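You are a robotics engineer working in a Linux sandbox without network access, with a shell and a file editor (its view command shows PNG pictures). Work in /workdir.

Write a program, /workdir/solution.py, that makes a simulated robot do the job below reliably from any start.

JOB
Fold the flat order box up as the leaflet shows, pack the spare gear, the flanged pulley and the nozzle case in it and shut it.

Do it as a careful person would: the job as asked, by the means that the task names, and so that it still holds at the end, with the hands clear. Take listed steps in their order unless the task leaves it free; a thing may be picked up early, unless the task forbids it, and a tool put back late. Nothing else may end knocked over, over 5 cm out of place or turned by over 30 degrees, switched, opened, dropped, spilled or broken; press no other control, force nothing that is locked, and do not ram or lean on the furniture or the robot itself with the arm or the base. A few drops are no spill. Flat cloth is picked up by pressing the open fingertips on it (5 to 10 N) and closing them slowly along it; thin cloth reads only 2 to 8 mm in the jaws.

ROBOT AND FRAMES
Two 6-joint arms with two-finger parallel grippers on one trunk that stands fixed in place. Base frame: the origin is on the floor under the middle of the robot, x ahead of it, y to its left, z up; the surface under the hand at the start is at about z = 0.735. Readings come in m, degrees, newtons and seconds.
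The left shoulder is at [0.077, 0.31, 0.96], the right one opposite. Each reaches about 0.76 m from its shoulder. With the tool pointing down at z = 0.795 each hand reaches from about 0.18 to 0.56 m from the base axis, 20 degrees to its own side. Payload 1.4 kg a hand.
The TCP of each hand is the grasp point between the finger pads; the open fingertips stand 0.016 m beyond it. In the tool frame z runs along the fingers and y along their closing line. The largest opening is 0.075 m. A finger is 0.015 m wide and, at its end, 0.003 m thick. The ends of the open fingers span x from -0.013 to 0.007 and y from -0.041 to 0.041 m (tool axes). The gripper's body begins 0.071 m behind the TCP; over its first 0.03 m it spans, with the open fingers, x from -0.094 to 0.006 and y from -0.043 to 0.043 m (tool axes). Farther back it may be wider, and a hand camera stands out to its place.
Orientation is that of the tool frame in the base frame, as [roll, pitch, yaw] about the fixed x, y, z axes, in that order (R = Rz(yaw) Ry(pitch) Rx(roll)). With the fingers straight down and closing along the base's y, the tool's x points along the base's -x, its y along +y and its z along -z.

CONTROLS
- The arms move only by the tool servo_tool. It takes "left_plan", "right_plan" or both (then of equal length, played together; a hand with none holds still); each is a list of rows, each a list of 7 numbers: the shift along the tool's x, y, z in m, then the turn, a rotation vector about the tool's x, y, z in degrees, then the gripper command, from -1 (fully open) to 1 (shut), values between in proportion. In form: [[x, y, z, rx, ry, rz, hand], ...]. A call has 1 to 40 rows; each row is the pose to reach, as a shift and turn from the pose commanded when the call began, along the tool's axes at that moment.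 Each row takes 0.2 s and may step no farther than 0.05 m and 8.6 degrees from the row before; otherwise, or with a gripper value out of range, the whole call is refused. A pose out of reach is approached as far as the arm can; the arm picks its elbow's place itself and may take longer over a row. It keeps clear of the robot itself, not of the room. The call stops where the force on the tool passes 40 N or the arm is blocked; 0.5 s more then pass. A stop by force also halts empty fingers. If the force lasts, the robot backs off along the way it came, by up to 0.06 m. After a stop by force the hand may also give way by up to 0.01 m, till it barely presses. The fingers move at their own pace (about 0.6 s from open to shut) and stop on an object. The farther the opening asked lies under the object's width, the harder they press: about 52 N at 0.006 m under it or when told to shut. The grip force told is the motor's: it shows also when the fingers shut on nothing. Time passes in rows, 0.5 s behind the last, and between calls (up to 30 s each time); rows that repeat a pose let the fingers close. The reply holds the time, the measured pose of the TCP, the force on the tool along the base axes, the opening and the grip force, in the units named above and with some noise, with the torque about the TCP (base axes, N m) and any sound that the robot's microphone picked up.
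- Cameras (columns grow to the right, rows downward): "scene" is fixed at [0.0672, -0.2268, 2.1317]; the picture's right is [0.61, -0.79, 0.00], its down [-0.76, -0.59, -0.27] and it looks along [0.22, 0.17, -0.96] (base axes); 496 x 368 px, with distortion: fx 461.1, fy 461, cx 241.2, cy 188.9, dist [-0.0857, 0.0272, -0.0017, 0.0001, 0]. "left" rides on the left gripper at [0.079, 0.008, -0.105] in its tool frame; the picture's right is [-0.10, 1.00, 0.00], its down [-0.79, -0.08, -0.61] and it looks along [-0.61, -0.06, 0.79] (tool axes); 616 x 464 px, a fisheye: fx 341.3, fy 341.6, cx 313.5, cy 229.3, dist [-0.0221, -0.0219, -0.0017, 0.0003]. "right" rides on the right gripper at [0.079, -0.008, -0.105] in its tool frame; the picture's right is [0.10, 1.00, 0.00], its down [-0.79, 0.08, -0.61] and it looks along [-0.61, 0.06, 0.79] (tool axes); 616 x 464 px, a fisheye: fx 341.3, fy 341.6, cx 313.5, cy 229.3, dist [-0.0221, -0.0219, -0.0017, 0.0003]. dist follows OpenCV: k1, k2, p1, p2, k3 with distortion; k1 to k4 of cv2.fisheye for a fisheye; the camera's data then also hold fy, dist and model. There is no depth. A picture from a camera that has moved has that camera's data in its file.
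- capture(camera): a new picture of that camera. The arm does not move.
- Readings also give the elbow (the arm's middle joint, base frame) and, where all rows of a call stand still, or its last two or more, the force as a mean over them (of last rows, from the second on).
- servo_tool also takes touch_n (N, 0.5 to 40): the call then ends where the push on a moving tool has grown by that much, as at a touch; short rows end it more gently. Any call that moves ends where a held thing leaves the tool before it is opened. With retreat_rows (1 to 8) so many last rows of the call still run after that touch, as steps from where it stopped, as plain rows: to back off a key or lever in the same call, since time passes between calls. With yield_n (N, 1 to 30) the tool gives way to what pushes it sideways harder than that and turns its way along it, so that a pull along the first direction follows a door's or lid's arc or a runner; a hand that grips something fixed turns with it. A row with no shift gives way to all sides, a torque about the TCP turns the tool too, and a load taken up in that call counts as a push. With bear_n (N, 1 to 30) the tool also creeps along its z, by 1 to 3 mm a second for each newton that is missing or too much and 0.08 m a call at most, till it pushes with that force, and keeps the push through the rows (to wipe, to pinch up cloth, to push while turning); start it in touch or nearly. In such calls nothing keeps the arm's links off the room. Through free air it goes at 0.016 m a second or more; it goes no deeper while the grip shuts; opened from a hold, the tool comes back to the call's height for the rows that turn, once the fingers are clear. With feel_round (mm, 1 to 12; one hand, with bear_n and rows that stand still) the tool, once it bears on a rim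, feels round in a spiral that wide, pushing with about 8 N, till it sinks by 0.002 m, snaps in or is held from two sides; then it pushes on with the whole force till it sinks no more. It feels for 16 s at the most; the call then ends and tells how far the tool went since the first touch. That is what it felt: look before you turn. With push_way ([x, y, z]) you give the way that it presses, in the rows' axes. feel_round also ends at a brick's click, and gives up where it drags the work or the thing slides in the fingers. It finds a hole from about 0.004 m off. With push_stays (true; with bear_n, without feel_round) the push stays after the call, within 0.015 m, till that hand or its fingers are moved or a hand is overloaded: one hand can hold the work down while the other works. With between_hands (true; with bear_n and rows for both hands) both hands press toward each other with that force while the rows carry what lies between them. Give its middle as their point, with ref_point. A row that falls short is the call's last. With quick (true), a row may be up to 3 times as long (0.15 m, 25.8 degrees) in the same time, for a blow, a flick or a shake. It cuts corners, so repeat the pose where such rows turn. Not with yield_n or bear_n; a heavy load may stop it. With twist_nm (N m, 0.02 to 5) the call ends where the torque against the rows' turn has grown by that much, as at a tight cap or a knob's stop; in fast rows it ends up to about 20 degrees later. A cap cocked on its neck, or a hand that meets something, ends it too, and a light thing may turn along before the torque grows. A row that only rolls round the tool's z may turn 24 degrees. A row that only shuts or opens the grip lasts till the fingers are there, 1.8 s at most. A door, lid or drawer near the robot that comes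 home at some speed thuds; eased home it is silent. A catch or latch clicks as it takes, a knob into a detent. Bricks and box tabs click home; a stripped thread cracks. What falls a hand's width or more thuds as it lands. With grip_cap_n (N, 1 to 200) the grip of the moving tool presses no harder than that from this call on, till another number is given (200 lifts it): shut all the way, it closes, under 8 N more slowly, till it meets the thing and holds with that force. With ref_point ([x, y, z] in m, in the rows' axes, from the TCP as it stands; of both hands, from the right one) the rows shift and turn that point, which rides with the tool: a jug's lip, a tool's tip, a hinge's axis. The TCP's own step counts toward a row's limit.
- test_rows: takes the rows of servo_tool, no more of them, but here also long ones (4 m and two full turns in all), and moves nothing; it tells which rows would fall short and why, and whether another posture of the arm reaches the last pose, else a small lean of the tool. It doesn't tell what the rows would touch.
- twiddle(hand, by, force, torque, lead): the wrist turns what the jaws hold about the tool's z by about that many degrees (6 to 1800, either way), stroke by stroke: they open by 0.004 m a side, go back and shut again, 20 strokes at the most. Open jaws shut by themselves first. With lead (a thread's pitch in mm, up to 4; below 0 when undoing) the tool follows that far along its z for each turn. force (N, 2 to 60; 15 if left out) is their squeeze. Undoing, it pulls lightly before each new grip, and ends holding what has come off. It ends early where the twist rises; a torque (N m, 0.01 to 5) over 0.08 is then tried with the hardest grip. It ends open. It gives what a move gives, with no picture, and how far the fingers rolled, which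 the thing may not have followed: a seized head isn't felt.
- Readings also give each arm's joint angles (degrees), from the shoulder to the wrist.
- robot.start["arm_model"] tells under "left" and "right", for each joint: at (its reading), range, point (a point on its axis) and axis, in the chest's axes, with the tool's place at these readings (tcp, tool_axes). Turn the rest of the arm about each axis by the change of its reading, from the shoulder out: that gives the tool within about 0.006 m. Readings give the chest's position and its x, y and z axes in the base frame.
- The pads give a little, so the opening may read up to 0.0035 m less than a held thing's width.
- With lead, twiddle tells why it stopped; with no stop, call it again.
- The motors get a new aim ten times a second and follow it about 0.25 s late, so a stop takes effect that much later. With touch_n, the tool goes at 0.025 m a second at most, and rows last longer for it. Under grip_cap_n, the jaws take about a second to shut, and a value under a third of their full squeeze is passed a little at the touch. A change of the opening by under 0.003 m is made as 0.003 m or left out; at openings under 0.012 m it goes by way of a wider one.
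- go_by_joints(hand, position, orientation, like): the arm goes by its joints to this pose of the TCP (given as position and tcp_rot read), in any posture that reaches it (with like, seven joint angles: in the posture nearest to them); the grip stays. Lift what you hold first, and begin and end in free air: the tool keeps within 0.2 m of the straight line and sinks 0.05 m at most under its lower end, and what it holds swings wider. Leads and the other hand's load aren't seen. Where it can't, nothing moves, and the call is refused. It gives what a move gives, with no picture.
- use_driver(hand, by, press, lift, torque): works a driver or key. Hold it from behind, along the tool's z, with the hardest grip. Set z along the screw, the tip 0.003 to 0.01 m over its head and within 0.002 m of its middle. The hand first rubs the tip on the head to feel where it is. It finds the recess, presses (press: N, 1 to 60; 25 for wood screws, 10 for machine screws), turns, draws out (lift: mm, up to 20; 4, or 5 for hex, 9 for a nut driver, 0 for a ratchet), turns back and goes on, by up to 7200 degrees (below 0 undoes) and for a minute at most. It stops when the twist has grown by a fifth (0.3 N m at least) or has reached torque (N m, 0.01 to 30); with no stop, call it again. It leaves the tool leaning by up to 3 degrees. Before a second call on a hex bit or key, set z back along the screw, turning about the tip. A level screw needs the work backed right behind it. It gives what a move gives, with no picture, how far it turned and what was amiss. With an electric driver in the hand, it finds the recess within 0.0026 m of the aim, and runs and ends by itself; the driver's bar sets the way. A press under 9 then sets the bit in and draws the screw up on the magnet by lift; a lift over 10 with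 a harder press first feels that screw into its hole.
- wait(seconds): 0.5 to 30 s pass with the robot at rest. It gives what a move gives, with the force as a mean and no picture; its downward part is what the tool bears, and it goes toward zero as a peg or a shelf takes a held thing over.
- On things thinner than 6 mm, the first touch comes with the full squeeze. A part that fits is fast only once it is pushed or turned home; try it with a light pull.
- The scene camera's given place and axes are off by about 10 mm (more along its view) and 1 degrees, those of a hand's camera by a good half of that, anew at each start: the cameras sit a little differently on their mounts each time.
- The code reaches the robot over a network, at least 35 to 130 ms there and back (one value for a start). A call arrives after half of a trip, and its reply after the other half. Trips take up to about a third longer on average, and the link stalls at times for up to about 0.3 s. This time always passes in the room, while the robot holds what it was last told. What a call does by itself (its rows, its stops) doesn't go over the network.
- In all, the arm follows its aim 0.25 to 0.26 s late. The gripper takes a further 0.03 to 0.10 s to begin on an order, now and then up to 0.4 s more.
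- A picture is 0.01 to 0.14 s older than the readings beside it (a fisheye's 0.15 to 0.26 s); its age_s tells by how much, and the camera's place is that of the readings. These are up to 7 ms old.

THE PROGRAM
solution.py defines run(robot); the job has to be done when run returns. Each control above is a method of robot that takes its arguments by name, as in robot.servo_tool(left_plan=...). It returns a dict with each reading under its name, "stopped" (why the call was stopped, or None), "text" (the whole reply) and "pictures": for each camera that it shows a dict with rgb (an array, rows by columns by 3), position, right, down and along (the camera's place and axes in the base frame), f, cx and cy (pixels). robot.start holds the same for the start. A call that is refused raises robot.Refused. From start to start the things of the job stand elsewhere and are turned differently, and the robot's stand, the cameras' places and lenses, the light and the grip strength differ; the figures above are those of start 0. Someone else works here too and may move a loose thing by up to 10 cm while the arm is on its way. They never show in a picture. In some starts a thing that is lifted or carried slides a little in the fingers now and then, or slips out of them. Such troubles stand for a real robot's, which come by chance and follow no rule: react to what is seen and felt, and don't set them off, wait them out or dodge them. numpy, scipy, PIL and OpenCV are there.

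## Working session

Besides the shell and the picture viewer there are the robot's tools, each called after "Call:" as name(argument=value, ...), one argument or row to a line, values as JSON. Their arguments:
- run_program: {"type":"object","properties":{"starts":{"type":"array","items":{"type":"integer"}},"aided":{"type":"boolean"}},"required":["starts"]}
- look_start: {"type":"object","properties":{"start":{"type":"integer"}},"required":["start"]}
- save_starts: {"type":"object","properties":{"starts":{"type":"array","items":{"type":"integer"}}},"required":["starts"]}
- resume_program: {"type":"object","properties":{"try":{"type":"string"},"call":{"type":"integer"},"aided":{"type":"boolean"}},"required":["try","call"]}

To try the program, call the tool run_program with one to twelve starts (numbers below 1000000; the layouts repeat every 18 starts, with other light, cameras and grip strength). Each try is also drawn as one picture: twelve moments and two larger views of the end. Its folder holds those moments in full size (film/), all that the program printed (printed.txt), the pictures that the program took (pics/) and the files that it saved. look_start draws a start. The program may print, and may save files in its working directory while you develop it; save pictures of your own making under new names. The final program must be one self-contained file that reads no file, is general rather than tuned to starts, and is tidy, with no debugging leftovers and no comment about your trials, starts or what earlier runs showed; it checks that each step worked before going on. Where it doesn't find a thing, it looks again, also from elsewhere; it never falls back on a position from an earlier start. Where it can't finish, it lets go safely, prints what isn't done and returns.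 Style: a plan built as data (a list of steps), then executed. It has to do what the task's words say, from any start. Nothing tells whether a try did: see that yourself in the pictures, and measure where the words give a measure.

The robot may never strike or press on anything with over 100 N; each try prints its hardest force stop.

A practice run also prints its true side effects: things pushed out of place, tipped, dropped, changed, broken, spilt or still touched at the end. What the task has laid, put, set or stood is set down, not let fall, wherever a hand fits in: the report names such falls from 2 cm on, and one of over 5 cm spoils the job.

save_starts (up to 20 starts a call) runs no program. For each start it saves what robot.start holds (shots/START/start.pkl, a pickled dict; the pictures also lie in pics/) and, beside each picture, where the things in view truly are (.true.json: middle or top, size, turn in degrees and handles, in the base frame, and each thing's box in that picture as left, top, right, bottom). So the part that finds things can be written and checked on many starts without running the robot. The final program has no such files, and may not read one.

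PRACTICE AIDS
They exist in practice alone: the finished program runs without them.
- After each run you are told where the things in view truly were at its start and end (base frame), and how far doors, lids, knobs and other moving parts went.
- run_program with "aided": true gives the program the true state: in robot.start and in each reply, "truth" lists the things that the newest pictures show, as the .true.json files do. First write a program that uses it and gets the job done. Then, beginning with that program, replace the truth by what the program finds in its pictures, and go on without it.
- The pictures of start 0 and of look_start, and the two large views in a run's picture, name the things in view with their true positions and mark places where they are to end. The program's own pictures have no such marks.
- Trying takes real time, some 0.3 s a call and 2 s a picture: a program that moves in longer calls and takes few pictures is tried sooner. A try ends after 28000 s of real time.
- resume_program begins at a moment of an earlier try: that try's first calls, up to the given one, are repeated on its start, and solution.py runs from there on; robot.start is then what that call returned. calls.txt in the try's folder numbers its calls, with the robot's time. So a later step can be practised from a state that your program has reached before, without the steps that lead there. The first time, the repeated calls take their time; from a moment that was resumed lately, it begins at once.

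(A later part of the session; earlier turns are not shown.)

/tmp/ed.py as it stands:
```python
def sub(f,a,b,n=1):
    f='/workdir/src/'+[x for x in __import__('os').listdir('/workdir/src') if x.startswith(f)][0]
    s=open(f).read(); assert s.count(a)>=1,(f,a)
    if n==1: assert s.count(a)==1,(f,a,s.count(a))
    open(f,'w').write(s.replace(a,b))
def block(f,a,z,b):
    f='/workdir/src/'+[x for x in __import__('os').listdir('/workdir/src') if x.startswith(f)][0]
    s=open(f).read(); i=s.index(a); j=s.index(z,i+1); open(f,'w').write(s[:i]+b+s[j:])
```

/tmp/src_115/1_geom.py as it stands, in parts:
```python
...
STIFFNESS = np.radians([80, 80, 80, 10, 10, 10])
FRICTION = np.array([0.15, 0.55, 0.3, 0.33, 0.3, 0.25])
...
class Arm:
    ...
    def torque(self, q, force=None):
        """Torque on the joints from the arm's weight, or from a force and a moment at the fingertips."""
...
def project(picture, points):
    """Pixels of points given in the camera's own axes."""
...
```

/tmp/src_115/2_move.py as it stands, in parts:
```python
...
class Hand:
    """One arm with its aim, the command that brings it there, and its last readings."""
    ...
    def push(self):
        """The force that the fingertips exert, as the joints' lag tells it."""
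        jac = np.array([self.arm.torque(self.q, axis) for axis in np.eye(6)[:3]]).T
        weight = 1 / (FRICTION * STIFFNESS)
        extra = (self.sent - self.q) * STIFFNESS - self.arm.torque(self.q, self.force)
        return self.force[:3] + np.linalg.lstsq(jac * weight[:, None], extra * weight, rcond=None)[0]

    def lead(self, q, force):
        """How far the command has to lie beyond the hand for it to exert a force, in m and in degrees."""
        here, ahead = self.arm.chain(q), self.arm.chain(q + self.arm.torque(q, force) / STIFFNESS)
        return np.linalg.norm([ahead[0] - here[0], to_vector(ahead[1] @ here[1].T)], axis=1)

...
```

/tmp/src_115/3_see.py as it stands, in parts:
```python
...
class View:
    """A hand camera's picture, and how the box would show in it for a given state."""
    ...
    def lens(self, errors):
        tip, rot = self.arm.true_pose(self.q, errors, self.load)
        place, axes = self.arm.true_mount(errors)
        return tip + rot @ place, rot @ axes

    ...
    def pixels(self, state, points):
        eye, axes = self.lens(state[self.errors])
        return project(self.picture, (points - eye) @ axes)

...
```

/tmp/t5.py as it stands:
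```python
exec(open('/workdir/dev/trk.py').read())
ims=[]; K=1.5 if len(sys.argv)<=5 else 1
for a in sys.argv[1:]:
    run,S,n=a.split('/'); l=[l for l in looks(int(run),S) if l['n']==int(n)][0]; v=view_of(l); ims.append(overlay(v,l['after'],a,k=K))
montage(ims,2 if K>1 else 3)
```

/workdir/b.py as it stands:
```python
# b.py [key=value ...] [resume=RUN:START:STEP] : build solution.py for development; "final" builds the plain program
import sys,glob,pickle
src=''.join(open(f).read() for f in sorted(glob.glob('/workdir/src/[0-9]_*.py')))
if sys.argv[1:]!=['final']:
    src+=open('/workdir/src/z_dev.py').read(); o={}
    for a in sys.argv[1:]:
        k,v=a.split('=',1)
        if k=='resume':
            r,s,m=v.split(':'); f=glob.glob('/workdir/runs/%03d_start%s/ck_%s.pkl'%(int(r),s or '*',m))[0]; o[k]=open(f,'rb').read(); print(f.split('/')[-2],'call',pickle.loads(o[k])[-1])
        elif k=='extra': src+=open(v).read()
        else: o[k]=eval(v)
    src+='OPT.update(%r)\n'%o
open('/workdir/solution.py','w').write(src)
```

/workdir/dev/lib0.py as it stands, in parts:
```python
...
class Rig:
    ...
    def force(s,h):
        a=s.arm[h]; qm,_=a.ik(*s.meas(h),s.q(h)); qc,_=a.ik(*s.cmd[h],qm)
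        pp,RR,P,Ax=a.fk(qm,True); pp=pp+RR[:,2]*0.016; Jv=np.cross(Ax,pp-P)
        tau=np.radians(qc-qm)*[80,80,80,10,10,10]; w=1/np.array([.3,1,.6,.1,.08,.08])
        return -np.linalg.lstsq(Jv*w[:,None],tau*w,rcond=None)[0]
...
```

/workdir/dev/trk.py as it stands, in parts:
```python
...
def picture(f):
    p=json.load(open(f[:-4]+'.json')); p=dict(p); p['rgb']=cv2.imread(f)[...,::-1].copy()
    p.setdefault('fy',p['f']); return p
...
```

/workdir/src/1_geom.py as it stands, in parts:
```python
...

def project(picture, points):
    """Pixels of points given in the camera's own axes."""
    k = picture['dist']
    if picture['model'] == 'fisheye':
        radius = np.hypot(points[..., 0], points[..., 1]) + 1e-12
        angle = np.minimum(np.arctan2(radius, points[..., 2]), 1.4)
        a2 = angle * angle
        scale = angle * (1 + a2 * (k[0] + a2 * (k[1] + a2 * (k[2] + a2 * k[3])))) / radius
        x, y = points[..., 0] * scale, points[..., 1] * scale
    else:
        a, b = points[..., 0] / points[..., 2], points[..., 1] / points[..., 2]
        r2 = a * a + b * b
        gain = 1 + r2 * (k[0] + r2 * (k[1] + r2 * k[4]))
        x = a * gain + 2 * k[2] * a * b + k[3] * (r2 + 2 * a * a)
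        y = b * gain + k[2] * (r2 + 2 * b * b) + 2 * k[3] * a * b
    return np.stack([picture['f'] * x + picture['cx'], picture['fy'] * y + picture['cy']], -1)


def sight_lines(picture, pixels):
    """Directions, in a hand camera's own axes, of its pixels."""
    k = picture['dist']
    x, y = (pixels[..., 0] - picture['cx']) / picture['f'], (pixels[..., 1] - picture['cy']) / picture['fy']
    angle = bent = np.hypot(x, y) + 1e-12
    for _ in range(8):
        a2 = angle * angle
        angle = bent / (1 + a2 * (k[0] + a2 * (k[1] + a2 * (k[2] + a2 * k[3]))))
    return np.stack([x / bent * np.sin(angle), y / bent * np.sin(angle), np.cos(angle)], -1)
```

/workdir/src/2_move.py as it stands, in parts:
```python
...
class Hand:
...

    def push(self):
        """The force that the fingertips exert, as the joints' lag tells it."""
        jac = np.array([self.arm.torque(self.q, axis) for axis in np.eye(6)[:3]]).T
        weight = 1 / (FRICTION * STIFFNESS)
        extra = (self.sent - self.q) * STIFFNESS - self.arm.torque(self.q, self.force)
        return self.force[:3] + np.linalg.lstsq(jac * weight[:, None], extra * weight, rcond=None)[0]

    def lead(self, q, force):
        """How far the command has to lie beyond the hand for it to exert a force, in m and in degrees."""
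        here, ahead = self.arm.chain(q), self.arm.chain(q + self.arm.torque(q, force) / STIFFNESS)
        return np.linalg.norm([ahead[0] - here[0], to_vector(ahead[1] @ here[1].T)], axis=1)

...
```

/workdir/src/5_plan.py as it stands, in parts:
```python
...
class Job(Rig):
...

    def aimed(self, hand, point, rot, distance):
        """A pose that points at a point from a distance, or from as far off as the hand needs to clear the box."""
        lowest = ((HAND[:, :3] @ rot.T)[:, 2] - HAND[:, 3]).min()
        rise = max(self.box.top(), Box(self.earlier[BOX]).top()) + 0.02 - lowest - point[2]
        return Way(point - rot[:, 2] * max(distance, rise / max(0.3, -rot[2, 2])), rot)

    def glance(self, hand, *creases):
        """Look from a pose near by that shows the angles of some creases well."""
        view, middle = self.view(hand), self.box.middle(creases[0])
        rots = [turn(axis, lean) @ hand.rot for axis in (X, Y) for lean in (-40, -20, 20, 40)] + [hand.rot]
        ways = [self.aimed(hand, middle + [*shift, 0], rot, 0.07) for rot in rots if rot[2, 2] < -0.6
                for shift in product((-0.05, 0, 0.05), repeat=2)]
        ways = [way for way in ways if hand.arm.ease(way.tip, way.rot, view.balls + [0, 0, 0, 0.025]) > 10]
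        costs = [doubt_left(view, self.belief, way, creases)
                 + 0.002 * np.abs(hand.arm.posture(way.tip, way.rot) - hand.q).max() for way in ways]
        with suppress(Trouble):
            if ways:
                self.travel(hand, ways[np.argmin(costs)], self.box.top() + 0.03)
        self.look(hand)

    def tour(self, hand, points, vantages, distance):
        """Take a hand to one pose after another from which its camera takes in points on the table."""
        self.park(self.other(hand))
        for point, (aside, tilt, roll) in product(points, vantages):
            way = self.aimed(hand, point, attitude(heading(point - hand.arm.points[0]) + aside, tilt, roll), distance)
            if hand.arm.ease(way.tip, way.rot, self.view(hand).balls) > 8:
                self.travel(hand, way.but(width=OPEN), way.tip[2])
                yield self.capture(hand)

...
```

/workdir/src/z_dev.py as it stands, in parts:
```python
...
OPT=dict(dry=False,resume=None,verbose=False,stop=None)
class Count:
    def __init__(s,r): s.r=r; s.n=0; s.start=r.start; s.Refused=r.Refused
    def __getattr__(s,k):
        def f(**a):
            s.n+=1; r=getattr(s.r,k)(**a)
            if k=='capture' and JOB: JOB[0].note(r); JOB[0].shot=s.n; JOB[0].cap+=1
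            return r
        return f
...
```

```bash
cd /workdir; sed -n 1,380p src/3_see.py
```

```text
# ---------------------------------------------------------------- what is known

ARM = {'left': slice(0, len(ERROR_MEAN)), 'right': slice(len(ERROR_MEAN), 2 * len(ERROR_MEAN))}
BOX = slice(2 * len(ERROR_MEAN), 2 * len(ERROR_MEAN) + 3 + len(CREASES))
PLACE = BOX.start + np.arange(3)
ANGLE = {name: BOX.start + 3 + index for index, name in enumerate(CREASES)}
WALL = [ANGLE[name] for name in ('front', 'top', 'inner')]
LOCKED = WALL + [ANGLE[side + ' ' + name] for side in HANDS for name in ('side', 'front ear')]
WALL_RANGE, WALL_SPRUNG = ((-10, 0, 0), (92, 92, 112)), (48, 46, 60)


class Belief:
    """The errors of both arms and the state of the box, with their covariance."""

    def __init__(self):
        self.mean = np.r_[ERROR_MEAN, ERROR_MEAN, np.zeros(3 + len(CREASES))]
        self.cov = np.diag(np.r_[ERROR_SPREAD, ERROR_SPREAD, np.full(3 + len(CREASES), 0.2)] ** 2)

    def reset(self, index, mean, spread):
        """Forget what is known of some values."""
        index = np.arange(len(self.mean))[index]
        self.cov[index], self.cov[:, index] = 0, 0
        self.mean[index], self.cov[index, index] = mean, np.square(spread)

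    def but(self, index, mean, spread):
        other = Belief()
        other.mean, other.cov = self.mean.copy(), self.cov.copy()
        other.reset(index, mean, spread)
        return other

    def loosen(self, index, spread):
        self.cov[index, index] += np.square(spread)

    def spread(self, index):
        return np.sqrt(np.diag(self.cov)[index])

    def root(self):
        values, vectors = np.linalg.eigh(self.cov)
        return vectors * np.sqrt(np.maximum(values, 1e-12))

    def fused(self, slopes, misses):
        """The belief after measurements of unit noise, given by their slopes and by how far the mean misses them."""
        root, after = self.root(), Belief()
        scaled = slopes @ root
        inner = np.linalg.inv(np.eye(len(root)) + scaled.T @ scaled)
        after.mean = self.mean + root @ inner @ scaled.T @ misses
        after.cov = root @ inner @ root.T
        return after

    def bounded(self):
        """The belief drawn back to a shape that the double front wall can have, and how unlikely that makes it."""
        excess = np.clip(self.mean[WALL], *WALL_RANGE) - self.mean[WALL]
        slopes = np.eye(len(self.mean))[WALL] * (excess != 0)[:, None]
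        return self.fused(slopes / 2, excess / 2), 0.5 * np.sum((excess / np.hypot(self.spread(WALL), 2)) ** 2)


# ---------------------------------------------------------------- the box's edges

CUT, CREASE, SLOT = range(3)
SLOTS = [((34, -69), (68, -69)), ((-68, -69), (-34, -69))]


def box_edges():
    """Short pieces of the card's lines: their kind, panel, middle and half length, on the flat blank."""
    def pieces(a, b):
        count = round(np.hypot(*np.subtract(b, a)) / 12)
        half = np.r_[np.subtract(b, a), 0] / max(1, 2 * count)
        return [(np.r_[a, CARD / 2] + half * (2 * k + 1), half) for k in range(count)]

    def on_crease(point, name):
        _, origin, way, outline = PANELS[name]
        ends = [corner @ np.flip(way) for corner in np.array(outline) if abs((corner - origin) @ way) < 0.2]
        return abs((point[:2] - origin) @ way) < 0.2 and min(ends) < point[:2] @ np.flip(way) < max(ends)

    rows = [(SLOT, 0, *piece) for slot in SLOTS for piece in pieces(*slot)]
    for index, (name, (parent, _, _, outline)) in enumerate(PANELS.items()):
        for a, b in zip(outline, outline[1:] + outline[:1]):
            for middle, half in pieces(a, b):
                if not any(PANELS[child][0] == name and on_crease(middle, child) for child in CREASES):
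                    rows.append((CREASE if parent and on_crease(middle, name) else CUT, index, middle, half))
    return [np.array(column) for column in zip(*rows)]


def lineage(name):
    return [name] + lineage(PANELS[name][0]) if name else []


EDGE_KIND, EDGE_PANEL, EDGE_MIDDLE, EDGE_HALF = box_edges()
PARENT = np.array([list(PANELS).index(parent or name) for name, (parent, *_) in PANELS.items()])
RIDES = np.array([[crease in lineage(name) for crease in CREASES] for name in PANELS])
SLABS = [np.unique(ConvexHull([(*corner, z) for corner in outline for z in (0, CARD)]).equations.round(6), axis=0)
         for *_, outline in PANELS.values()]


def hidden(box, eye, points):
    """Which points lie behind a panel."""
    behind = np.zeros(len(points), bool)
    for name, planes in zip(PANELS, SLABS):
        near, far = (box.local(p, name) @ planes[:, :3].T + planes[:, 3] + 0.4 for p in (eye, points))
        cross = near / (near - far + 1e-9)
        enter = np.where(near > 0, np.where(far > 0, 2, cross), 0).max(1)
        behind |= enter < np.where((near <= 0) & (far > 0), cross, 1).min(1)
    return behind


def space_to(box, balls):
    """About how far balls stay from the card."""
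    return min(((box.local(balls[:, :3], name) @ planes[:, :3].T + planes[:, 3]).max(1) * MM - balls[:, 3]).min()
               for name, planes in zip(PANELS, SLABS))


def screened(balls, eye, points):
    """Which points lie behind one of the balls."""
    sight, centres = points - eye, balls[:, :3] - eye
    part = np.clip(centres @ sight.T / (sight * sight).sum(1), 0, 1)
    return (np.linalg.norm(part[..., None] * sight - centres[:, None], axis=2) < balls[:, 3:]).any(0)


def visible_edges(box, eye):
    """The pieces of line that show from a point: middle, half length, panel, and whether each is a dark streak."""
    rots, shifts = (np.array(part) for part in zip(*(box.frames[name] for name in PANELS)))
    middle = np.einsum('nij,nj->ni', rots[EDGE_PANEL], EDGE_MIDDLE) * MM + shifts[EDGE_PANEL]
    half = np.einsum('nij,nj->ni', rots[EDGE_PANEL], EDGE_HALF) * MM
    own = rots[EDGE_PANEL, :, 2]
    normal = unit(own + (EDGE_KIND == CREASE)[:, None] * rots[PARENT[EDGE_PANEL], :, 2] + 1e-9)
    cosine = np.maximum(0.5, (normal * own).sum(1, keepdims=True))
    streak = (EDGE_KIND != CUT) & (cosine[:, 0] > 0.98)
    upper, lower = middle + normal / cosine * CARD / 2 * MM, middle - normal * CARD / 2 * MM
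    above, below = ~hidden(box, eye, upper), ~hidden(box, eye, lower) & ~streak
    sight = eye - middle
    apart = np.abs((unit(np.cross(half, sight)) * (upper - lower)).sum(1)) / np.linalg.norm(sight, axis=1)
    merged = above & below & (apart < 0.007)
    upper[merged] = middle[merged]
    index = np.r_[np.flatnonzero(above), np.flatnonzero(below & ~merged)]
    return np.r_[upper[above], lower[below & ~merged]], half[index], EDGE_PANEL[index], streak[index]


# ---------------------------------------------------------------- a hand camera's picture

FINGER = np.array([(x, y, -back) for back, *span, thick in ((0, -7, 5, 2.5), (28, -28, 7, 7), (63, -54, 9, 20),
                                                            (79, -60, 10, 23)) for x in span for y in (0, thick)]) * MM
PALM = np.array(list(product((-94, 0), np.linspace(-47, 47, 5), (-80, -112)))) * MM
REACH = 48


@dataclass
class Lines:
    """Pieces of line in a picture, with the pixels to a mm, their shifts with the state, and how much each counts."""
    centre: np.ndarray
    along: np.ndarray
    across: np.ndarray
    streak: np.ndarray
    scale: np.ndarray
    slopes: np.ndarray
    weight: np.ndarray

    def noise(self):
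        return np.hypot(0.8, 0.5 * self.scale)


class View:
    """A hand camera's picture, and how the box would show in it for a given state."""

    def __init__(self, picture, hand, other):
        self.picture, self.arm, self.errors = picture, hand.arm, ARM[hand.name]
        place, rot = lens_pose(picture)
        rot = rot @ self.arm.mount[1].T
        self.q = self.arm.solve(place - rot @ self.arm.mount[0], rot, hand.q)[0]
        self.load = self.arm.load(self.q, hand.force)
        self.twists = self.lens_twists(self.arm.errors)
        self.free, self.balls = self.free_pixels(hand.gap), other.arm.true_hull(other.q)
        levels = np.log(picture['rgb'].astype(np.float32) + 4)
        tint = levels[..., 0] - levels[..., 2]
        smooth = cv2.GaussianBlur(tint, (0, 0), 1.5)
        usual = np.median(np.r_[smooth[self.free & (smooth > 0.25)], 0.6])
        brown = (smooth > 0.45 * usual) & (smooth < 1.7 * usual)
        self.layers = np.dstack([levels.mean(2), 0.7 * tint, self.free, brown]).astype(np.float32)

    def lens(self, errors):
        tip, rot = self.arm.true_pose(self.q, errors, self.load)
        place, axes = self.arm.true_mount(errors)
        return tip + rot @ place, rot @ axes

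    def lens_twists(self, errors):
        """How the world seems to shift and turn with each of the arm's errors."""
        eye, axes = self.lens(errors)
        moved = [self.lens(errors + 0.01 * step) for step in np.eye(len(errors))]
        spins = np.radians([to_vector(rot @ axes.T) for _, rot in moved])
        return -100 * np.c_[[place - eye for place, _ in moved] - np.cross(spins, eye), spins]

    def pixels(self, state, points):
        eye, axes = self.lens(state[self.errors])
        return project(self.picture, (points - eye) @ axes)

    def free_pixels(self, gap):
        """Where neither the lens's rim nor the hand itself is in the way."""
        taken = np.uint8(cv2.blur(self.picture['rgb'].max(2), (5, 5)) < 7)
        cv2.circle(taken, (taken.shape[1] // 2, taken.shape[0] // 2), taken.shape[1] // 2, 0, -1)
        place, axes = self.arm.true_mount()
        for part in PALM, FINGER + Y * gap / 2, (FINGER + Y * gap / 2) * [1, -1, 1]:
            cv2.fillConvexPoly(taken, cv2.convexHull(np.int32(project(self.picture, (part - place) @ axes))), 1)
        return cv2.dilate(taken, np.ones((9, 9))) == 0

    def sample(self, pixels):
        flat = pixels.reshape(len(pixels), -1, 2).astype(np.float32)
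        return cv2.remap(self.layers, flat, None, cv2.INTER_LINEAR).reshape(*pixels.shape[:-1], -1)

    def lines(self, box, eye, axes):
        """The box's pieces of line that show from a camera pose."""
        found = visible_edges(box, eye)
        shown = self.sample(project(self.picture, (found[0] - eye) @ axes)[:, None])[:, 0, 2] > 0.9
        points, halves, panels, streaks = (part[shown & ~screened(self.balls, eye, found[0])] for part in found)
        centre = project(self.picture, (points - eye) @ axes)
        slope = np.stack([project(self.picture, (points + 1e-5 * axis - eye) @ axes) - centre for axis in np.eye(3)], 2)
        along = np.einsum('nij,nj->ni', slope, halves) * 1e5
        length = np.linalg.norm(along, axis=1, keepdims=True) + 1e-9
        across, along = along[:, ::-1] * [1, -1] / length, along * np.clip(length, 4, 14) / length
        pull = np.einsum('ni,nij->nj', across, slope) * 1e5
        wrench = np.c_[pull, np.cross(points, pull)]
        slopes = np.zeros((len(points), BOX.stop))
        slopes[:, self.errors] = wrench @ self.twists.T
        slopes[:, BOX] = wrench @ box.twists().T * np.c_[np.ones((len(points), 3)), RIDES[panels]]
        apart = centre - centre[:, None]
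        lengthwise = np.abs(np.einsum('nmi,ni->nm', apart, unit(along + 1e-9)))
        overlap = np.maximum(0, 1 - lengthwise / np.clip(2 * length, 8, 28))
        crowd = (overlap * np.exp(-(np.einsum('nmi,ni->nm', apart, across) / 4) ** 2)).sum(1)
        return Lines(centre, along, across, streaks, np.linalg.norm(pull, axis=1) * MM, slopes,
                     np.minimum(1, length[:, 0] / 4) / crowd)

    def marks(self, lines):
        """Steps or dark streaks beside each piece of line: how far off they lie, and the odds that each is the line."""
        offsets = np.arange(-REACH, REACH + 1)
        strips = self.sample(lines.centre[:, None, None] + offsets[:, None, None] * lines.across[:, None, None]
                             + np.linspace(-1, 1, 11)[:, None] * lines.along[:, None, None])
        light, tint, free, brown = np.moveaxis(strips.mean(2), 2, 0)
        steps = np.hypot(*(gaussian_filter1d(layer, 1, order=1) - gaussian_filter1d(layer, 4, order=1)
                           for layer in (light, tint))) * 3.3
        dips = np.array([gaussian_filter1d(light, width, order=2) * 3 * width ** 2 for width in (1.2, 2, 3.3)])
        dips = dips[np.digitize(lines.scale, (1.2, 2.2)), np.arange(len(light))]
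        signal = np.where(lines.streak[:, None], dips, steps)
        fit = (minimum_filter1d(free, 5) > 0.95) & (maximum_filter1d(brown, 7) > 0.7)
        peaks = np.where(fit & (signal >= maximum_filter1d(signal, 3)), signal, 0)[:, 1:-1].clip(0)
        rows, best = np.arange(len(signal))[:, None], np.argsort(-peaks, axis=1)[:, :8]
        before, at, after = (signal[rows, best + shift] for shift in range(3))
        marks = offsets[best + 1] + 0.5 * (before - after) / np.minimum(before - 2 * at + after, -1e-9)
        height = peaks[rows, best]
        rivals = np.minimum(1, peaks[:, None] / (height[..., None] + 1e-9)) ** 3
        return marks, np.log(2 * REACH / (1 + rivals.sum(2)) * height ** 3 / (height ** 3 + 0.04 ** 3) + 1e-9)


MISS = 0.3


@dataclass
class Match:
    """Lines that shift in proportion to a state of unit covariance, each belonging to one of its marks or to none."""
    slopes: np.ndarray
    marks: np.ndarray
    gains: np.ndarray
    noise: np.ndarray
    weight: np.ndarray

    def propose(self, order, slack, beam=30):
        """A likely state, found by taking the lines one by one and keeping the best few choices."""
        size = self.slopes.shape[1]
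        means, covs, scores = np.zeros((1, size)), np.eye(size)[None], np.zeros(1)
        probes = self.slopes[order[:12]].T
        for line in order:
            lever = covs @ self.slopes[line]
            variance = (lever @ self.slopes[line] + self.noise[line] ** 2 + slack ** 2)[:, None]
            misses = self.marks[line] - (means @ self.slopes[line])[:, None]
            odds = self.gains[line] - 0.5 * (misses ** 2 / variance + np.log(2 * np.pi * variance))
            odds = scores[:, None] + self.weight[line] * np.c_[odds, np.full(len(means), np.log(MISS))]
            old, mark = np.divmod(np.argsort(-odds, axis=None)[:3 * beam], odds.shape[1])
            gain = lever[old] / variance[old] * (mark < misses.shape[1])[:, None]
            means = means[old] + gain * misses[old, mark % misses.shape[1], None]
            cells = np.round(means @ probes / 4) @ np.sqrt(np.arange(probes.shape[1]) + 2.1)
            kept = np.sort(np.unique(cells, return_index=True)[1])[:beam]
            old = old[kept]
            means, covs, scores = means[kept], covs[old] - gain[kept, :, None] * lever[old, None], odds[old, mark[kept]]
        return means[0]

    def refine(self, state, slack):
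        """The nearest best state: its score, itself, and each line's odds, weight and wanted shift."""
        for extra in slack, slack / 2, 0, 0:
            width = np.hypot(self.noise, extra)[:, None]
            misses = (self.marks - (self.slopes @ state)[:, None]) / width
            odds = np.exp(self.gains - 0.5 * misses ** 2) / (2.5 * width)
            total = odds.sum(1) + MISS
            weight = np.sqrt(self.weight * odds.sum(1) / total / 3) / width[:, 0]
            shifts = (odds * self.marks).sum(1) / (odds.sum(1) + 1e-12)
            scaled = self.slopes * weight[:, None]
            state = np.linalg.solve(np.eye(len(state)) + scaled.T @ scaled, scaled.T @ (shifts * weight))
        return self.weight @ np.log(total) / 3 - state @ state / 2, state, total, weight, shifts


@dataclass
class Fit:
    """A belief after a picture, how well it explains the picture, and the share of its lines that were found."""
    belief: Belief
    score: float = 0
    share: float = 0
    lines: float = 0


def fit_box(view, belief, guess):
    """Lay the box's lines on the picture, beginning near a guess."""
    state, chance = guess.mean, np.random.default_rng(0)
    for prior, slack, proposals in (guess, 3, 4), (guess, 1.5, 2), (belief, 1, 0), (belief, 0, 0):
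        lines = view.lines(Box(state[BOX]), *view.lens(state[view.errors]))
        if len(lines.weight) < 5:
            return Fit(belief)
        root, shifts, (marks, gains) = prior.root(), lines.slopes @ (state - prior.mean), view.marks(lines)
        _, sizes, axes = np.linalg.svd(lines.slopes @ root, full_matrices=False)
        basis = root @ axes[sizes > min(0.5, 0.5 * sizes[0])].T
        match = Match(lines.slopes @ basis, marks + shifts[:, None], gains, lines.noise(), lines.weight)
        starts = [np.linalg.lstsq(match.slopes, shifts, rcond=None)[0]] + [
            match.propose(np.argsort(chance.exponential(1 / lines.weight))[:60], slack / 2) for _ in range(proposals)]
        score, best, total, weight, shifts = max((match.refine(start, slack) for start in starts), key=lambda r: r[0])
        state = prior.mean + basis @ best
    after, strain = belief.fused(lines.slopes * weight[:, None], shifts * weight).bounded()
    return Fit(after, score - strain, np.average(total > 1, weights=lines.weight), lines.weight.sum())


def best_fit(view, belief, earlier):
    """Fit the box as expected, as it was earlier, sprung open, with other angles of doubtful creases, and shifted."""
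    doubts = [index for index in ANGLE.values() if belief.spread(index) > 3.5]
    expected, spread = belief.mean[doubts], np.maximum(6, belief.spread(doubts))
    others = [earlier]
    if belief.spread(WALL).min() > 3.5 and belief.mean[ANGLE['inner']] > 30:
        others.append(belief.but(WALL, WALL_SPRUNG, 0).mean)
    shapes = [angles for other in others for angles in
              between(expected, other[doubts], int(np.abs(other[doubts] - expected).max(initial=0) / 15))]

    def attempt(best, prior, guess, cost):
        fit = fit_box(view, prior, guess)
        return replace(fit, score=fit.score - cost) if fit.score - cost > best.score else best

    def bend(best, angles, narrow):
        prior, guess = belief.but(doubts, angles, spread), belief.but(doubts, angles, np.where(narrow, 3.5, spread))
        costs = np.minimum(0.5 * ((angles - [expected, *shapes]) / spread) ** 2, 4).sum(1)
        return attempt(best, prior, guess, 1 + min(costs[0], 4 + costs.min()))

    best = fit_box(view, belief, belief)
    for angles in shapes:
        best = bend(best, angles, False)
    for single, index in zip(np.eye(len(doubts), dtype=bool), doubts):
        for angle in range(-20, 121, 14) if belief.spread(index) > 7 else belief.mean[index] + np.array([-8, 8]):
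            best = bend(best, np.where(single, angle, best.belief.mean[doubts]), single)
    shifted = belief.but(doubts, best.belief.mean[doubts], spread)
    shifted.loosen(PLACE, [12, 12, 4])
    return attempt(best, shifted, shifted, 6)


def doubt_left(view, belief, way, creases):
    """How unsure the angles of some creases would stay after a look from a pose, a slanting view counting most."""
    place, axes = view.arm.true_mount()
    lines = view.lines(Box(belief.mean[BOX]), way.tip + way.rot @ place, way.rot @ axes)
    index = [ANGLE[name] for name in creases]
    slopes = lines.slopes / lines.noise()[:, None]
    slopes[:, index] /= np.hypot(1, np.linalg.norm(slopes[:, index], axis=1, keepdims=True) / 0.5)
    after = belief.fused(slopes * np.sqrt(lines.weight / 3)[:, None], np.zeros(len(slopes)))
    return np.log(after.spread(index) + 0.3).mean()


def line_maps(view):
    """For each of twelve directions, how much more a line shows near a pixel than round about."""
    light, tint, free, brown = np.moveaxis(view.layers, 2, 0)
    usable = cv2.erode(free, np.ones((11, 11))) * cv2.dilate(brown, np.ones((7, 7)))
    y, x = np.mgrid[-10:11, -10:11]
    maps = []
    for cos, sin in polar(np.arange(0, 180, 15)).T:
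        along, across = x * cos + y * sin, y * cos - x * sin
        bell = np.exp(-0.5 * ((along / 4) ** 2 + (across / 1.4) ** 2))
        step, dip = bell * across, bell * (across ** 2 - np.average(across ** 2, weights=bell))
        step, dip = step * 2 / np.abs(step).sum(), dip * 2 / np.abs(dip).sum()
        signal = np.maximum(np.hypot(cv2.filter2D(light, -1, step), cv2.filter2D(tint, -1, step)),
                            1.5 * cv2.filter2D(light, -1, dip))
```

```bash
cd /workdir; grep -n "scene" src/[1-5]*.py; grep -ho '"model": "[a-z]*"' runs/1[01]*/pics/*_left.json runs/1[01]*/pics/*_right.json shots/*/pics/*_left.json 2>/dev/null | sort | uniq -c; grep -n "\.pixels(\|\.push()" dev/*.py /tmp/t5.py src/*.py | cut -c1-80
cat > /tmp/e1.py <<'EOF'
exec(open('/tmp/ed.py').read())
block('1','def project(picture, points):','def sight_lines','''def project(picture, points):
    """Pixels of points given in a hand camera's own axes."""
    k = picture['dist']
    radius = np.hypot(points[..., 0], points[..., 1]) + 1e-12
    angle = np.minimum(np.arctan2(radius, points[..., 2]), 1.4)
    a2 = angle * angle
    scale = angle * (1 + a2 * (k[0] + a2 * (k[1] + a2 * (k[2] + a2 * k[3])))) / radius
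    x, y = points[..., 0] * scale, points[..., 1] * scale
    return np.stack([picture['f'] * x + picture['cx'], picture['fy'] * y + picture['cy']], -1)


''')
block('3','    def pixels(self, state, points):','    def free_pixels','')
block('2','    def push(self):','    def lead(self','')
sub('z',"class Count:","""def _push(self):
    jac = np.array([self.arm.torque(self.q, axis) for axis in np.eye(6)[:3]]).T
    weight = 1 / (FRICTION * STIFFNESS)
    extra = (self.sent - self.q) * STIFFNESS - self.arm.torque(self.q, self.force)
    return self.force[:3] + np.linalg.lstsq(jac * weight[:, None], extra * weight, rcond=None)[0]
Hand.push=_push
def _pixels(self, state, points):
    eye, axes = self.lens(state[self.errors]); return project(self.picture, (points - eye) @ axes)
View.pixels=_pixels
class Count:""")
sub('5','def aimed(self, hand, point, rot, distance):','def aimed(self, point, rot, distance):')
sub('5','self.aimed(hand, middle','self.aimed(middle')
sub('5','self.aimed(hand, point,','self.aimed(point,')
EOF
python3 /tmp/e1.py; python3 b.py final; python3 /tmp/unused.py; python3 b.py verbose=0; python3 dry.py 23 | tail -3
```

```text
   3626 "model": "fisheye"
dev/c_dev.py:45:                t,R=h.pose(); s.tag.startswith('_') or s.say('%s
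dev/e_ops.py:111:    b=G.box; t=H.pose()[0]; G.say(G.tag[1:],I(b.local(t)),'e',I
dev/z_dev_cheat.py:66:                    t=h.pose()[0]; b=s.box; say('    ',h.n
src/z_dev.py:78:                    t=h.pose()[0]; b=s.box; (say if OPT['verbose
unused global run
2186 lines
24 stand the back wall up agai
25 shut the lid 
26 press the lid home  LEFT []
```

Call:
run_program(
  starts=[64,65,66,67,68,69,70,71,72,73,74,75],
  aided=true,
)

```text
start 64: the program ran to its end; ended at 1021 s after 451 calls; force stops 0; side effects: none; picture: runs/118_start64/film.png
truly, at the start (base frame, m): flat order box middle [0.48, -0.173, 0.736], turned 167.0 degrees; spare gear middle [0.41, 0.168, 0.754], turned -86.0 degrees; flat order box inside top [0.48, -0.174, 0.738], turned 167.0 degrees; flanged pulley middle [0.492, 0.174, 0.754], turned -86.0 degrees; nozzle case middle [0.575, 0.18, 0.754], turned -82.0 degrees; flat order box right side middle [0.367, -0.148, 0.736], turned to 0.0 degrees (shut 90.0, open 0.0); flat order box right front ear middle [0.39, -0.048, 0.736], turned to -0.0 degrees (shut 90.0, open 0.0); flat order box right back ear middle [0.346, -0.246, 0.736], turned to 0.0 degrees (shut 90.0, open 0.0); flat order box front wall middle [0.502, -0.074, 0.736], turned to -0.0 degrees (shut 90.0, open 0.0); flat order box wall top middle [0.508, -0.048, 0.736], turned to -0.0 degrees (shut 90.0, open 0.0); flat order box back wall middle [0.458, -0.271, 0.736], turned to -0.0 degrees (shut 90.0, open 0.0); flat order box right lid wing middle [0.334, -0.345, 0.736], turned to 0.0 degrees (shut 90.0, open 0.0); flat order box inner wall middle [0.514, -0.021, 0.736], turned to 0.0 degrees (shut 90.0, open 0.0); flat order box lid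 middle [0.438, -0.364, 0.736], turned to 0.0 degrees (shut 90.0, open 0.0); flat order box left side middle [0.593, -0.198, 0.736], turned to 0.0 degrees (shut 90.0, open 0.0); flat order box left front ear middle [0.615, -0.098, 0.736], turned to -0.0 degrees (shut 90.0, open 0.0)
truly, at the end (base frame, m): flat order box inside top [0.399, -0.1, 0.738], turned 173.0 degrees; order board middle [0.487, 0.174, 0.74], turned -86.0 degrees; flat order box wall top middle [0.408, -0.025, 0.784], turned to 91.0 degrees (shut 90.0, open 0.0); flat order box right back ear middle [0.327, -0.163, 0.761], turned to 89.4 degrees (shut 90.0, open 0.0); flat order box front wall middle [0.409, -0.022, 0.761], turned to 89.4 degrees (shut 90.0, open 0.0); flat order box inner wall middle [0.408, -0.029, 0.761], turned to 88.1 degrees (shut 90.0, open 0.0); flat order box back wall middle [0.391, -0.175, 0.761], turned to 87.5 degrees (shut 90.0, open 0.0); flat order box lid flap middle [0.407, -0.033, 0.759], turned to 84.9 degrees (shut 90.0, open 0.0); flat order box right side middle [0.309, -0.087, 0.761], turned to 89.6 degrees (shut 90.0, open 0.0); flat order box right lid wing middle [0.314, -0.093, 0.763], turned to 94.2 degrees (shut 90.0, open 0.0); flat order box lid middle [0.399, -0.105, 0.782], turned to 94.7 degrees (shut 90.0, open 0.0); flat order box left lid wing middle [0.484, -0.113, 0.763], turned to 93.4 degrees (shut 90.0, open 0.0)
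truly, parts that move: flat order box right side turns from 90 (shut) to 0 (open) degrees: 0 at the start, 0 to 154 on the way, 89.6 at the end; flat order box right front ear turns from 90 (shut) to 0 (open) degrees: -0 at the start, -45.7 to 156.9 on the way, 89.6 at the end; flat order box right back ear turns from 90 (shut) to 0 (open) degrees: 0 at the start, -46.1 to 159.3 on the way, 89.4 at the end; flat order box front wall turns from 90 (shut) to 0 (open) degrees: -0 at the start, -6.6 to 90.5 on the way, 89.4 at the end; flat order box wall top turns from 90 (shut) to 0 (open) degrees: -0 at the start, -0.2 to 98.3 on the way, 91 at the end; flat order box back wall turns from 90 (shut) to 0 (open) degrees: -0 at the start, -0.9 to 90.5 on the way, 87.5 at the end; flat order box right lid wing turns from 90 (shut) to 0 (open) degrees: 0 at the start, 0 to 172 on the way, 94.2 at the end; flat order box inner wall turns from 90 (shut) to 0 (open) degrees: 0 at the start, -0.4 to 110.9 on the way, 88.1 at the end

start 65: the program ran to its end; ended at 1024 s after 459 calls; force stops 1, the hardest at 40 N; side effects: none; picture: runs/118_start65/film.png
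truly, at the start (base frame, m): flat order box middle [0.47, -0.181, 0.736], turned 169.0 degrees; spare gear middle [0.398, 0.122, 0.754], turned -77.0 degrees; flat order box inside top [0.47, -0.182, 0.738], turned 169.0 degrees; flanged pulley middle [0.479, 0.14, 0.754], turned -77.0 degrees; nozzle case middle [0.56, 0.158, 0.754], turned -73.0 degrees; order board middle [0.474, 0.139, 0.74], turned -77.0 degrees; flat order box right side middle [0.356, -0.159, 0.736], turned to 0.0 degrees (shut 90.0, open 0.0); flat order box right back ear middle [0.338, -0.258, 0.736], turned to 0.0 degrees (shut 90.0, open 0.0); flat order box right front ear middle [0.375, -0.059, 0.736], turned to -0.0 degrees (shut 90.0, open 0.0); flat order box back wall middle [0.452, -0.28, 0.736], turned to -0.0 degrees (shut 90.0, open 0.0); flat order box front wall middle [0.489, -0.082, 0.736], turned to -0.0 degrees (shut 90.0, open 0.0); flat order box inner wall middle [0.499, -0.028, 0.736], turned to 0.0 degrees (shut 90.0, open 0.0); flat order box right lid wing middle [0.33, -0.357, 0.736], turned to 0.0 degrees (shut 90.0, open 0.0); flat order box wall top middle [0.494, -0.055, 0.736], turned to -0.0 degrees (shut 90.0, open 0.0); flat order box lid middle [0.434, -0.373, 0.736], turned to 0.0 degrees (shut 90.0, open 0.0); flat order box left side middle [0.584, -0.202, 0.736], turned to 0.0 degrees (shut 90.0, open 0.0)
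truly, at the end (base frame, m): flat order box middle [0.408, -0.096, 0.736], turned 173.0 degrees; flat order box inside top [0.407, -0.098, 0.738], turned 173.0 degrees; order board middle [0.474, 0.139, 0.74], turned -77.0 degrees; flat order box right back ear middle [0.335, -0.162, 0.761], turned to 89.4 degrees (shut 90.0, open 0.0); flat order box wall top middle [0.416, -0.023, 0.784], turned to 90.6 degrees (shut 90.0, open 0.0); flat order box back wall middle [0.399, -0.173, 0.761], turned to 87.5 degrees (shut 90.0, open 0.0); flat order box front wall middle [0.416, -0.02, 0.761], turned to 89.4 degrees (shut 90.0, open 0.0); flat order box inner wall middle [0.416, -0.027, 0.761], turned to 88.5 degrees (shut 90.0, open 0.0); flat order box lid flap middle [0.415, -0.031, 0.761], turned to 85.6 degrees (shut 90.0, open 0.0); flat order box lid middle [0.407, -0.103, 0.783], turned to 94.0 degrees (shut 90.0, open 0.0); flat order box right lid wing middle [0.322, -0.091, 0.764], turned to 94.1 degrees (shut 90.0, open 0.0); flat order box right side middle [0.317, -0.086, 0.761], turned to 89.6 degrees (shut 90.0, open 0.0); flat order box left lid wing middle [0.492, -0.11, 0.764], turned to 94.2 degrees (shut 90.0, open 0.0); flat order box left side middle [0.499, -0.107, 0.761], turned to 89.6 degrees (shut 90.0, open 0.0)
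truly, parts that move: flat order box right side turns from 90 (shut) to 0 (open) degrees: 0 at the start, 0 to 149.7 on the way, 89.6 at the end; flat order box right back ear turns from 90 (shut) to 0 (open) degrees: 0 at the start, -30.6 to 158.9 on the way, 89.4 at the end; flat order box right front ear turns from 90 (shut) to 0 (open) degrees: -0 at the start, -30.3 to 157.2 on the way, 89.6 at the end; flat order box back wall turns from 90 (shut) to 0 (open) degrees: -0 at the start, -0.4 to 90.5 on the way, 87.5 at the end; flat order box front wall turns from 90 (shut) to 0 (open) degrees: -0 at the start, -8.5 to 91.3 on the way, 89.4 at the end; flat order box inner wall turns from 90 (shut) to 0 (open) degrees: 0 at the start, -0.5 to 110.8 on the way, 88.5 at the end; flat order box right lid wing turns from 90 (shut) to 0 (open) degrees: 0 at the start, 0 to 172 on the way, 94.1 at the end; flat order box wall top turns from 90 (shut) to 0 (open) degrees: -0 at the start, -0.2 to 98.9 on the way, 90.6 at the end

start 66: the program ran to its end; ended at 1035 s after 459 calls; force stops 2, the hardest at 40 N; side effects: none; picture: runs/118_start66/film.png
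truly, at the start (base frame, m): flat order box middle [0.458, -0.189, 0.736], turned -150.0 degrees; spare gear middle [0.406, 0.13, 0.754], turned -88.0 degrees; flat order box inside top [0.459, -0.191, 0.738], turned -150.0 degrees; flanged pulley middle [0.489, 0.132, 0.754], turned -88.0 degrees; nozzle case middle [0.572, 0.135, 0.754], turned -84.0 degrees; flat order box right front ear middle [0.307, -0.158, 0.736], turned to -0.0 degrees (shut 90.0, open 0.0); flat order box wall top middle [0.394, -0.078, 0.736], turned to -0.0 degrees (shut 90.0, open 0.0); flat order box front wall middle [0.408, -0.102, 0.736], turned to -0.0 degrees (shut 90.0, open 0.0); flat order box right side middle [0.358, -0.247, 0.736], turned to 0.0 degrees (shut 90.0, open 0.0); flat order box inner wall middle [0.381, -0.055, 0.736], turned to 0.0 degrees (shut 90.0, open 0.0); flat order box right back ear middle [0.409, -0.334, 0.736], turned to 0.0 degrees (shut 90.0, open 0.0); flat order box left front ear middle [0.507, -0.043, 0.736], turned to -0.0 degrees (shut 90.0, open 0.0); flat order box back wall middle [0.509, -0.276, 0.736], turned to -0.0 degrees (shut 90.0, open 0.0); flat order box left side middle [0.559, -0.131, 0.736], turned to 0.0 degrees (shut 90.0, open 0.0); flat order box left back ear middle [0.609, -0.218, 0.736], turned to 0.0 degrees (shut 90.0, open 0.0); flat order box right lid wing middle [0.467, -0.414, 0.736], turned to 0.0 degrees (shut 90.0, open 0.0)
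truly, at the end (base frame, m): flat order box middle [0.387, -0.095, 0.736], turned 172.0 degrees; flat order box inside top [0.387, -0.097, 0.738], turned 172.0 degrees; order board middle [0.484, 0.132, 0.74], turned -88.0 degrees; flat order box wall top middle [0.397, -0.022, 0.784], turned to 92.0 degrees (shut 90.0, open 0.0); flat order box right back ear middle [0.313, -0.159, 0.761], turned to 89.4 degrees (shut 90.0, open 0.0); flat order box front wall middle [0.398, -0.019, 0.761], turned to 89.4 degrees (shut 90.0, open 0.0); flat order box back wall middle [0.376, -0.172, 0.761], turned to 87.6 degrees (shut 90.0, open 0.0); flat order box inner wall middle [0.397, -0.026, 0.761], turned to 87.2 degrees (shut 90.0, open 0.0); flat order box lid flap middle [0.396, -0.031, 0.759], turned to 84.7 degrees (shut 90.0, open 0.0); flat order box right side middle [0.296, -0.083, 0.761], turned to 89.7 degrees (shut 90.0, open 0.0); flat order box lid middle [0.386, -0.102, 0.781], turned to 95.0 degrees (shut 90.0, open 0.0); flat order box right lid wing middle [0.301, -0.088, 0.763], turned to 93.8 degrees (shut 90.0, open 0.0); flat order box left lid wing middle [0.472, -0.112, 0.763], turned to 93.2 degrees (shut 90.0, open 0.0); flat order box left side middle [0.478, -0.108, 0.761], turned to 89.7 degrees (shut 90.0, open 0.0)
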